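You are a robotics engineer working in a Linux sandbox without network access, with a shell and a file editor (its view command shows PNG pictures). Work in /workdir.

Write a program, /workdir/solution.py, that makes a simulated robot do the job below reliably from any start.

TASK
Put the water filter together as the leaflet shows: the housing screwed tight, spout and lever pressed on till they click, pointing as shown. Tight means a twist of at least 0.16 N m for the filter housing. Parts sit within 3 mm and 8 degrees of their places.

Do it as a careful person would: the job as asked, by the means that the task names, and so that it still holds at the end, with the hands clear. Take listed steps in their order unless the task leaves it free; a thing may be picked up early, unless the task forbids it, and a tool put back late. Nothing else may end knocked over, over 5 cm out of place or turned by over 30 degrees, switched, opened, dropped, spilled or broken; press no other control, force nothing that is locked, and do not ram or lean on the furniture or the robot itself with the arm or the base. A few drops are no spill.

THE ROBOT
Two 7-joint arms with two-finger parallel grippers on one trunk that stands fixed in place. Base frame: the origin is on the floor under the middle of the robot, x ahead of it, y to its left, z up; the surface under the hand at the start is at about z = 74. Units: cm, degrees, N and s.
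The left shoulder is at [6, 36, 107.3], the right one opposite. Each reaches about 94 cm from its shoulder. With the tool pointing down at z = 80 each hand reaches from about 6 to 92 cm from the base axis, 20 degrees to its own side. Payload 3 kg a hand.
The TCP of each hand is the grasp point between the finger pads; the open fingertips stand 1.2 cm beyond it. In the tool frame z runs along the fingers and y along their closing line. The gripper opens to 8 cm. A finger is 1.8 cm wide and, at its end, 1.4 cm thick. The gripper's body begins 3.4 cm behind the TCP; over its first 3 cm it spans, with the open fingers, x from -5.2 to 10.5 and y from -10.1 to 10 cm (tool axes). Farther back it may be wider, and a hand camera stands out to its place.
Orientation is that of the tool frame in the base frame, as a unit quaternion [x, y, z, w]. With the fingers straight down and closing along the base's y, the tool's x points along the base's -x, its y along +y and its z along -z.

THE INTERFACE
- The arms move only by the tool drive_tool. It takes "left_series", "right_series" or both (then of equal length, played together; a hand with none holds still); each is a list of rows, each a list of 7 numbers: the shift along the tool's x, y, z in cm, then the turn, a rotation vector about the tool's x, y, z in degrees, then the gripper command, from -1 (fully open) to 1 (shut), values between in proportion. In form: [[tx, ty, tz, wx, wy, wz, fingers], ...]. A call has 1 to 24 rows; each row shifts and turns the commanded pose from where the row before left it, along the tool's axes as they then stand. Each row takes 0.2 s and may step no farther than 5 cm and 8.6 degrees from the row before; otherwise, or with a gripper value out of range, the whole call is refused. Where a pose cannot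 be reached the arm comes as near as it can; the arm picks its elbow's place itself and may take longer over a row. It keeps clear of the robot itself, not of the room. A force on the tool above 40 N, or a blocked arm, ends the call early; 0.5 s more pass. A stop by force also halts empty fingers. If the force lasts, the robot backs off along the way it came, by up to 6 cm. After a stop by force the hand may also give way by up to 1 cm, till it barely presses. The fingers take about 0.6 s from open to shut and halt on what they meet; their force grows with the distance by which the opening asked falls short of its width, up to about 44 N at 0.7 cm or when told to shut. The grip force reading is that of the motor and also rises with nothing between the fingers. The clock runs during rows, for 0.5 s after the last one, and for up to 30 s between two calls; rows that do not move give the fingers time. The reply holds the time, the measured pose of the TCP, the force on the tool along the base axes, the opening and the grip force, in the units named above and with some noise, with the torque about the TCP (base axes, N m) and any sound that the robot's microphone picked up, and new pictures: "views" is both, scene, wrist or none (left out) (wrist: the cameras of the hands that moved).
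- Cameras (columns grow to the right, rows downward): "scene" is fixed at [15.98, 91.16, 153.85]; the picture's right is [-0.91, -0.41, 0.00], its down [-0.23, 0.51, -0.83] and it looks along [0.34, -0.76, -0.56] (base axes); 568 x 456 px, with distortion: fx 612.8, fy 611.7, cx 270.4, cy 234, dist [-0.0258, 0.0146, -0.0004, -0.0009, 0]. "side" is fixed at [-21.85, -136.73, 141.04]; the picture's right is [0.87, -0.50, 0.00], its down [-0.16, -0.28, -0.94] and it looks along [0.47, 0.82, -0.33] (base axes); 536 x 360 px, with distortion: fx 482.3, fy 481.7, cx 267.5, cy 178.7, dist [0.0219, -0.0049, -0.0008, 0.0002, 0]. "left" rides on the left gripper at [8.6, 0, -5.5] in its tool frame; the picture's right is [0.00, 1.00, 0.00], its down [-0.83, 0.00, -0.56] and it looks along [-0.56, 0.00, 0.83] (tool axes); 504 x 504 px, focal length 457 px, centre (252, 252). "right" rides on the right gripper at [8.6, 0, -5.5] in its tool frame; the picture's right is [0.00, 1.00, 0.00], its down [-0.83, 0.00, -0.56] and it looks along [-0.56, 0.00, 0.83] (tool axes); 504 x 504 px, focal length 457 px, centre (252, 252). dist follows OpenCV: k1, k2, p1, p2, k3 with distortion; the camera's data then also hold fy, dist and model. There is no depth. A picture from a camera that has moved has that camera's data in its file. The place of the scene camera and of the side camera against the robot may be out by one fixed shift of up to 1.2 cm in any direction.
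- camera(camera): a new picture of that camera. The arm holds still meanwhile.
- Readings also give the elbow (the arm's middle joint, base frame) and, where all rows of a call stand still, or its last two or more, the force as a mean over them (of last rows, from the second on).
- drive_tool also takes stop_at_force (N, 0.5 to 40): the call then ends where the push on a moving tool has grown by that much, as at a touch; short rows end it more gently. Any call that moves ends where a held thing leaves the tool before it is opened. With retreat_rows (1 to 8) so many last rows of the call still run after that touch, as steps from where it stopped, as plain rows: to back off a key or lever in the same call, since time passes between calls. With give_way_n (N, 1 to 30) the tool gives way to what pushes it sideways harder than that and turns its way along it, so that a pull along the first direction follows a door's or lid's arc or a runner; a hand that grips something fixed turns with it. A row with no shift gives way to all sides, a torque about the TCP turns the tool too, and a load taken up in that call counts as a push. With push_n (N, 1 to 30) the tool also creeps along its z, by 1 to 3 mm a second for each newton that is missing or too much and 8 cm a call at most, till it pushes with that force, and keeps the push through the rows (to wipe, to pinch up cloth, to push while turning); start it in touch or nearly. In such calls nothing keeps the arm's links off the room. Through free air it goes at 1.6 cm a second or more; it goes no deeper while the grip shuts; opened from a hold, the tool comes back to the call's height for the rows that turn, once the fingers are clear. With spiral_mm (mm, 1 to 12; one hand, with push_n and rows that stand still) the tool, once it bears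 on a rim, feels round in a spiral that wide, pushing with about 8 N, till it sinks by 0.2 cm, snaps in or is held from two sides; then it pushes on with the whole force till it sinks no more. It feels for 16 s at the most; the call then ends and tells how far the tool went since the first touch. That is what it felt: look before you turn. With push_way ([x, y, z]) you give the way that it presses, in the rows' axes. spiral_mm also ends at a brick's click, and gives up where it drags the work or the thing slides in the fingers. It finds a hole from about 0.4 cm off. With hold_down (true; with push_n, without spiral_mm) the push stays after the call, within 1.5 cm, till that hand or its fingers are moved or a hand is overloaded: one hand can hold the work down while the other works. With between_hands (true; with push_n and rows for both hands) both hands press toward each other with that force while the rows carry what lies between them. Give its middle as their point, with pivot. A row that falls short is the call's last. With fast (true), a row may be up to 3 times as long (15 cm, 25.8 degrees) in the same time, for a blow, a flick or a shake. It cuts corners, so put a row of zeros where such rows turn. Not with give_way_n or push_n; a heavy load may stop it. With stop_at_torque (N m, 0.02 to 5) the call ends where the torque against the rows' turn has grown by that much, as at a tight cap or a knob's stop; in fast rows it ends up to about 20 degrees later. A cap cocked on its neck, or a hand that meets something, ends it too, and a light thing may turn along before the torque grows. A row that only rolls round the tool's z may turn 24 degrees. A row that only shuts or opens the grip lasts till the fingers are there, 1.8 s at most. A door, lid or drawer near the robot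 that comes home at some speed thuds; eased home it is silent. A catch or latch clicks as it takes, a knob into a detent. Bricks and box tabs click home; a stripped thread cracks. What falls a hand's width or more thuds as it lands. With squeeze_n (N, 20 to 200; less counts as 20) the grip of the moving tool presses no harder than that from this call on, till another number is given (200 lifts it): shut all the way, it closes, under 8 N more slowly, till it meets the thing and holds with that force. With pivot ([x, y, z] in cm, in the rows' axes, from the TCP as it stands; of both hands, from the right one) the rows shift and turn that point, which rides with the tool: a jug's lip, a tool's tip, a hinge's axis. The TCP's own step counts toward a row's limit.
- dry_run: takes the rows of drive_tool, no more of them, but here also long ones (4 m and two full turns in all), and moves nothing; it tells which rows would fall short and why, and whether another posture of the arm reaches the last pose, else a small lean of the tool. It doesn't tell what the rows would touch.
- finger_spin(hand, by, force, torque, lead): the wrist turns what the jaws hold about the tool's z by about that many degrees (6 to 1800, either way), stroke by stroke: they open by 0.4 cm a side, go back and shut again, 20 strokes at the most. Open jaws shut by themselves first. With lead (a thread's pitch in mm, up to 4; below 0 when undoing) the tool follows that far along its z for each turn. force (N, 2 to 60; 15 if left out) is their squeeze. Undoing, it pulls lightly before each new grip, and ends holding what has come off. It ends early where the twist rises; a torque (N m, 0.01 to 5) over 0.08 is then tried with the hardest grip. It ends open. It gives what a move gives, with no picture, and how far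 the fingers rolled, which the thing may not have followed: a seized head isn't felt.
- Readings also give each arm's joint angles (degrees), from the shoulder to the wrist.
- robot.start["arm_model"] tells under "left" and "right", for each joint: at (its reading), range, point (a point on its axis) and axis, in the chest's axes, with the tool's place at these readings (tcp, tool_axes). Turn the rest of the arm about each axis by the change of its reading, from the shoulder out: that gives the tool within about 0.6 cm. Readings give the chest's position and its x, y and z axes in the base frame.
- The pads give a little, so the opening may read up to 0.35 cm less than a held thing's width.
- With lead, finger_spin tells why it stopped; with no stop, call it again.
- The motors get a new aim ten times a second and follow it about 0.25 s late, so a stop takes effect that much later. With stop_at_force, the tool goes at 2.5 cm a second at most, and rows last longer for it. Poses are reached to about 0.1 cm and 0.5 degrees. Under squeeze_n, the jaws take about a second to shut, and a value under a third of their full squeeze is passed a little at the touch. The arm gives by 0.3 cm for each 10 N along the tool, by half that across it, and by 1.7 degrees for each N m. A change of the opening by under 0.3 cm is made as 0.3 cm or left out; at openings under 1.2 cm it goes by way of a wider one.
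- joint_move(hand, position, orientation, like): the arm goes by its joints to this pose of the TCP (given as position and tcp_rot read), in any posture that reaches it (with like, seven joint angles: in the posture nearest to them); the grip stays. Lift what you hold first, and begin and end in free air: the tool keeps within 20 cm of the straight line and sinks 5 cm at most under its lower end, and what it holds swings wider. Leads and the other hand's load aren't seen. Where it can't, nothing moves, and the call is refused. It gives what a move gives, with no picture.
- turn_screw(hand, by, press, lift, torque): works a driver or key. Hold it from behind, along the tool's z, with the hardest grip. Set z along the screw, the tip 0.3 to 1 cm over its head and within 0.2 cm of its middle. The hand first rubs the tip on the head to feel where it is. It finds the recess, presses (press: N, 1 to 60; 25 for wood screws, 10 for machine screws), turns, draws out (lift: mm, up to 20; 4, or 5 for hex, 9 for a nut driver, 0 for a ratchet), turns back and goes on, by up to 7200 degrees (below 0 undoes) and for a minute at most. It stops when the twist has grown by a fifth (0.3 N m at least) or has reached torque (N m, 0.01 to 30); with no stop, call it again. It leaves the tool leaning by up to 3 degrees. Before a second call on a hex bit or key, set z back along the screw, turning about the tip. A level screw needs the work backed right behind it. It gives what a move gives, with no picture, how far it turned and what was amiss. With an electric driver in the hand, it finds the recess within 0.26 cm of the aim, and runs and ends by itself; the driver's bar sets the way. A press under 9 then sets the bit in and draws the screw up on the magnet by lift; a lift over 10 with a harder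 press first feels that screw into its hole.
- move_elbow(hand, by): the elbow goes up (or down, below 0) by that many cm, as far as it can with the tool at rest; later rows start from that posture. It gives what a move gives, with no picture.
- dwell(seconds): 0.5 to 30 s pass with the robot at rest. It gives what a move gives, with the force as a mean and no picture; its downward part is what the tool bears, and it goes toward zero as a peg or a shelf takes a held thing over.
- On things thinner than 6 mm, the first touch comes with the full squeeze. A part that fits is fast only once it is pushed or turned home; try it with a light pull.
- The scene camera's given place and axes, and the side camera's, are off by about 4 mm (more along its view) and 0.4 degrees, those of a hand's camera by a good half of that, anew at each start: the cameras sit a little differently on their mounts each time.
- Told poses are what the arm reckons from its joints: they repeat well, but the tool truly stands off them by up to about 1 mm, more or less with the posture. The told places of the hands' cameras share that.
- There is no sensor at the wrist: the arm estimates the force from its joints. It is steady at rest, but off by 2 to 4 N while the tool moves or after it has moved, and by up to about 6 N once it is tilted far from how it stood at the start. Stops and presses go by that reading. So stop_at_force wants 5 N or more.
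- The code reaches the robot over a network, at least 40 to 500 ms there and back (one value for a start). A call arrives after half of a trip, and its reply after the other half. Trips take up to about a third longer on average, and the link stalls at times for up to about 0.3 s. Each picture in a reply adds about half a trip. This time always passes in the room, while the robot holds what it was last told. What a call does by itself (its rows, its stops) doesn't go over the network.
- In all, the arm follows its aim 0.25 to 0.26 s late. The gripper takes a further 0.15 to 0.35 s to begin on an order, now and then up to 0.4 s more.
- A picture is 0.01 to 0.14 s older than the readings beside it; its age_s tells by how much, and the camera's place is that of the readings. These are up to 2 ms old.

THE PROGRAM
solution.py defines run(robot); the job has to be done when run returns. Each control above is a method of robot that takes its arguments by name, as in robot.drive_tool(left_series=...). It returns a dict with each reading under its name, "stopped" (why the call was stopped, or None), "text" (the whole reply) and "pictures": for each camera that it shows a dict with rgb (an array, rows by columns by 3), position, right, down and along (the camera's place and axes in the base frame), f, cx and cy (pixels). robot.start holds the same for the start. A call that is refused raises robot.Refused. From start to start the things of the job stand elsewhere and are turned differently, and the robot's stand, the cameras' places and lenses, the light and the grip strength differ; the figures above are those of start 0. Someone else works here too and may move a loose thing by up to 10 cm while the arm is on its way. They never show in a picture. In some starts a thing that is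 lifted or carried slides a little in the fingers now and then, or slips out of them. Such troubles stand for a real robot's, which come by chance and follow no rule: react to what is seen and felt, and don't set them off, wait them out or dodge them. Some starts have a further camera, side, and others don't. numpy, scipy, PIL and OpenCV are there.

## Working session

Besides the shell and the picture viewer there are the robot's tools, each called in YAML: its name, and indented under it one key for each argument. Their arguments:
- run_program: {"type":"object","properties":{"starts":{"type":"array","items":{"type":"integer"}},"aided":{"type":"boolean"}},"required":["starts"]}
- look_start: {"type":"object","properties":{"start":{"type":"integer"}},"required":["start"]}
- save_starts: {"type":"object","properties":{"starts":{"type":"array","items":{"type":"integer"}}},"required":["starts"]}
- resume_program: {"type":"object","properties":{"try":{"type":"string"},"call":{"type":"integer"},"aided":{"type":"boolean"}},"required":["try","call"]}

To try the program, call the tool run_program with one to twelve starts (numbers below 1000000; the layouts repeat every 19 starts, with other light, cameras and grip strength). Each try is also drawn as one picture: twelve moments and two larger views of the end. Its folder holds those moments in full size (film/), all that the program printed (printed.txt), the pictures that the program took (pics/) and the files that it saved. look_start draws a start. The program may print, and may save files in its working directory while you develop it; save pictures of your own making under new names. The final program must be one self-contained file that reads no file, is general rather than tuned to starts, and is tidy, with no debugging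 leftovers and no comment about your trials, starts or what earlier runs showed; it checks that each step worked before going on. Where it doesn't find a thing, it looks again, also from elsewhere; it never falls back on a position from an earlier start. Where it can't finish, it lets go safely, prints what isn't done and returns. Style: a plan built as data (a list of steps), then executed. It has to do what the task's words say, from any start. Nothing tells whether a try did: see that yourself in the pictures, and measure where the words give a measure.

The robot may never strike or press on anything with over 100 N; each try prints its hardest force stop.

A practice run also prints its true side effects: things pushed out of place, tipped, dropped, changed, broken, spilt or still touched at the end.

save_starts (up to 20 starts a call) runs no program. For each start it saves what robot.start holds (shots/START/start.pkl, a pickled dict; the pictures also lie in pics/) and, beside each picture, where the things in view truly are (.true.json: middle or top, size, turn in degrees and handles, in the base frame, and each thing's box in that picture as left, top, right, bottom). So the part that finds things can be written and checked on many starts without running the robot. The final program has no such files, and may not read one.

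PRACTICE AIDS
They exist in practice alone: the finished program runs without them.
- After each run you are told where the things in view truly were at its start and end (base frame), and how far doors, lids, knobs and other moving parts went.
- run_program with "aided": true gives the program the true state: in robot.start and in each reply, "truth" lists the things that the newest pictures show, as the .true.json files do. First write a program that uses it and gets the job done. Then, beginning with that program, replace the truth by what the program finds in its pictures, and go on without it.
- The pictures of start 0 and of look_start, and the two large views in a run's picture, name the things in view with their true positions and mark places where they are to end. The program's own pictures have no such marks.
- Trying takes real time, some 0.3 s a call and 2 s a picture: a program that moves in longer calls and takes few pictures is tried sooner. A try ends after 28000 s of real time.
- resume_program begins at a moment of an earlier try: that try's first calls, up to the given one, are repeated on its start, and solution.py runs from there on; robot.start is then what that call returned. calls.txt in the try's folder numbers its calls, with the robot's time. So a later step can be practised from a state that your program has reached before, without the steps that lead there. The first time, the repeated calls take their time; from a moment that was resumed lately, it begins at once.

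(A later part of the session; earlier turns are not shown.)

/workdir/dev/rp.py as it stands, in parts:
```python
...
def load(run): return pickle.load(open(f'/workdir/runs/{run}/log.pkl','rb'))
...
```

resume_program:
  try: "027_start69"
  call: 55
  aided: true

```text
start 69: the program ran to its end; ended at 113 s after 2 calls; force stops 0; side effects: wf seal is still touched; picture: runs/030_start69/film.png
truly, at the start (base frame, cm): water filter base middle [57.4, 2.3, 76.9], turned 2.0 degrees; rubber seal middle [46.8, 13.1, 74.6], turned 84.0 degrees; carbon cartridge middle [43.6, -3.3, 77.6], turned -126.0 degrees; pleated sleeve middle [53.7, 25.6, 78.2], turned -68.0 degrees; cartridge stopper middle [39.5, 3.9, 75.4], turned 90.0 degrees; filter housing middle [61.4, -16.0, 77.6], turned -112.0 degrees; filter spout middle [39.0, -26.4, 81.1], turned -121.0 degrees; filter lever middle [42.1, 6.0, 74.9], turned -125.0 degrees; spout stand middle [41.4, -22.4, 75.3], turned -121.0 degrees; divider middle [41.5, -42.9, 77.0], turned -180.0 degrees; divider middle [41.5, -47.1, 77.0], turned -180.0 degrees; sesame brittle packet middle [48.5, 41.8, 75.3], turned -2.0 degrees; upper tier middle [57.5, -40.0, 75.6], turned -180.0 degrees; divider rack middle [41.5, -45.0, 75.1], turned -90.0 degrees; leaflet middle [82.0, -6.8, 87.3], turned -84.0 degrees; inner lid middle [57.5, -49.5, 74.9], turned -180.0 degrees
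truly, at the end (base frame, cm): water filter base middle [57.3, 2.4, 76.9], turned 1.0 degrees; rubber seal middle [54.3, 1.0, 79.8], turned 78.0 degrees; carbon cartridge middle [43.6, -3.3, 77.6], turned -126.0 degrees; pleated sleeve middle [53.7, 25.6, 78.2], turned -68.0 degrees; cartridge stopper middle [39.5, 3.9, 75.4], turned 90.0 degrees; filter housing middle [61.4, -16.0, 77.6], turned -112.0 degrees; filter spout middle [39.0, -26.4, 81.1], turned -121.0 degrees; filter lever middle [42.1, 6.0, 74.9], turned -125.0 degrees; spout stand middle [41.4, -22.4, 75.3], turned -121.0 degrees; leaflet middle [82.0, -6.8, 87.3], turned -84.0 degrees; divider middle [41.5, -47.1, 77.0], turned -180.0 degrees; divider middle [41.5, -42.9, 77.0], turned -180.0 degrees; divider rack middle [41.5, -45.0, 75.1], turned -90.0 degrees; omelette cup middle [42.5, -69.5, 76.1], turned -99.0 degrees; rice tier middle [54.5, -65.0, 76.1], turned -90.0 degrees; inner lid middle [57.5, -49.5, 74.9], turned -180.0 degrees
truly, parts that move: teal mailer right inner wall turns from 90 (shut) to 0 (open) degrees: 0 at the start, 0 to 0 on the way, 0 at the end; teal mailer right wall top turns from 90 (shut) to 0 (open) degrees: 0 at the start, 0 to 0 on the way, 0 at the end; teal mailer right front ear turns from 90 (shut) to 0 (open) degrees: -0 at the start, -0 to -0 on the way, -0 at the end; teal mailer right outer wall turns from 90 (shut) to 0 (open) degrees: -0 at the start, -0 to -0 on the way, -0 at the end; teal mailer right back ear turns from 90 (shut) to 0 (open) degrees: 0 at the start, 0 to 0 on the way, 0 at the end; teal mailer front wall turns from 90 (shut) to 0 (open) degrees: 0 at the start, 0 to 0 on the way, 0 at the end
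12 80.26 [-0.9, 1.6, -2.0] stopped in row 8 (left hand):  [([57.3, 2.4, 76.9], 0, 2.0), ([54.2, 1.1, 79.9], 35, 83.0)]
18 79.71 [-4.3, 2.9, 13.0] None [([57.3, 2.4, 76.9], 0, 1.0), ([54.2, 1.0, 79.8], 40, 78.0)]
```

resume_program:
  try: "027_start74"
  call: 177
  aided: true

```text
start 74: the program ran to its end; ended at 379 s after 1 calls; force stops 0; side effects: wf spout is still touched; picture: runs/031_start74/film.png
truly, at the start (base frame, cm): water filter base middle [58.7, -12.6, 76.9], turned -63.0 degrees; rubber seal middle [46.6, 11.1, 74.6], turned -167.0 degrees; carbon cartridge middle [41.6, -13.0, 77.6], turned 52.0 degrees; pleated sleeve middle [51.8, 4.4, 78.2], turned -52.0 degrees; cartridge stopper middle [42.4, -0.6, 75.3], turned 53.0 degrees; filter housing middle [54.8, -37.7, 77.6], turned -17.0 degrees; filter spout middle [40.8, -29.2, 81.1], turned -81.0 degrees; filter lever middle [40.4, 11.2, 74.9], turned 164.0 degrees; leaflet middle [80.1, -4.5, 87.3], turned -90.0 degrees; spout stand middle [40.1, -24.6, 75.3], turned -81.0 degrees; divider middle [41.5, -52.9, 77.0], turned -180.0 degrees; divider middle [41.5, -57.1, 77.0], turned -180.0 degrees; divider rack middle [41.5, -55.0, 75.1], turned -90.0 degrees; upper tier middle [57.5, -50.0, 75.6], turned -180.0 degrees; sesame brittle packet middle [48.5, 31.8, 75.3], turned -2.0 degrees
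truly, at the end (base frame, cm): water filter base middle [58.7, -12.6, 76.9], turned -64.0 degrees; rubber seal middle [56.4, -10.0, 77.2], turned -174.0 degrees; carbon cartridge middle [56.4, -10.0, 81.4], turned 49.0 degrees; pleated sleeve middle [56.4, -10.0, 80.8], turned -58.0 degrees; cartridge stopper middle [56.4, -10.0, 85.5], turned 49.0 degrees; filter housing middle [56.4, -10.0, 83.1], turned -168.0 degrees; filter spout middle [62.8, -19.0, 83.2], turned -65.0 degrees; filter lever middle [40.4, 11.2, 74.9], turned 164.0 degrees; leaflet middle [80.1, -4.5, 87.3], turned -90.0 degrees; spout stand middle [40.0, -24.6, 75.3], turned -81.0 degrees; divider middle [41.5, -52.9, 77.0], turned -180.0 degrees; divider middle [41.5, -57.1, 77.0], turned -180.0 degrees; divider rack middle [41.5, -55.0, 75.1], turned -90.0 degrees; upper tier middle [57.5, -50.0, 75.6], turned -180.0 degrees; inner lid middle [57.5, -59.5, 74.9], turned -180.0 degrees; rice tier middle [54.5, -75.0, 76.1], turned -90.0 degrees
truly, parts that move: teal mailer right front ear turns from 90 (shut) to 0 (open) degrees: -0 at the start, -0 to -0 on the way, -0 at the end; teal mailer right outer wall turns from 90 (shut) to 0 (open) degrees: -0 at the start, -0 to -0 on the way, -0 at the end; teal mailer front wall turns from 90 (shut) to 0 (open) degrees: 0 at the start, 0 to 0 on the way, 0 at the end; teal mailer right wall top turns from 90 (shut) to 0 (open) degrees: 0 at the start, 0 to 0 on the way, 0 at the end; teal mailer right inner wall turns from 90 (shut) to 0 (open) degrees: 0 at the start, 0 to 0 on the way, 0 at the end; teal mailer right back ear turns from 90 (shut) to 0 (open) degrees: 0 at the start, 0 to 0 on the way, 0 at the end; teal mailer back wall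 turns from 90 (shut) to 0 (open) degrees: -0 at the start, -0 to -0 on the way, -0 at the end
12 86.1 [3.3, 0.1, 1.7] None [([58.7, -12.6, 76.9], 0, -64.0), ([62.8, -19.0, 83.2], 0, -65.0)]
```

```bash
cd /workdir/dev; cat > s4.py <<'E'
import pickle,glob,os,sys,numpy as np
np.set_printoptions(precision=2,suppress=True)
for d in sorted(sum([glob.glob(f'/workdir/runs/{p}_*') for p in sys.argv[1:]],[])):
    if not os.path.exists(d+'/log.pkl'): continue
    L=pickle.load(open(d+'/log.pkl','rb'));s=[]
    for k,(n,kw,o) in enumerate(L[:70]):
        if n!='drive_tool' or not isinstance(o,dict): continue
        h='left' if 'left_series' in kw else 'right';g=kw[h+'_series'][-1][6];op=(1-g)*4
        if 2<op<2.6: s.append(f"{o[h+'_width']:.2f}/{o[h+'_gripper_force']:.0f}"+('*' if o['stopped'] else ''))
    print(os.path.basename(d)[9:],' '.join(s[:13]))
E
python s4.py 026 027
```

```text
61 2.38/7 2.38/8 2.38/8 2.38/8 2.38/7 2.38/7 2.49/13* 2.49/13*
62 
63 2.38/6 2.38/7 2.38/7 2.38/7 2.38/6 2.38/7 2.50/11
62 2.20/0 2.35/7 2.35/7 2.35/6 2.35/6 2.35/7 2.35/6 2.49/14
67 2.39/5 2.39/6 2.39/5 2.39/6 2.39/6 2.39/5 2.50/8
69 2.21/0 2.40/8 2.40/8 2.40/8 2.40/8 2.40/8 2.40/8 2.38/8* 2.54/17* 2.54/17 2.54/16 2.54/17 2.54/17
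70 2.35/7 2.35/7 2.35/6 2.35/7 2.35/6 2.35/7 2.47/11* 2.50/12*
71 2.39/6 2.39/6 2.39/6 2.39/5 2.39/6 2.39/6 2.50/9
72 2.35/6 2.35/6 2.35/7 2.35/6 2.35/6 2.35/7 2.50/12
73 2.36/7 2.35/7 2.35/6 2.35/7 2.35/6 2.35/7 2.35/6* 2.50/11* 2.58/16 2.58/16 2.57/16 2.57/16 2.57/16
74 2.39/8 2.41/8 2.41/7 2.41/7 2.41/7 2.41/7 2.55/13
75 2.40/8 2.40/8 2.40/8 2.40/8 2.40/9 2.40/8 2.37/7* 2.52/21
76 
77 2.38/6 2.38/7 2.34/6 2.34/6 2.34/6 2.34/6 2.48/11
```

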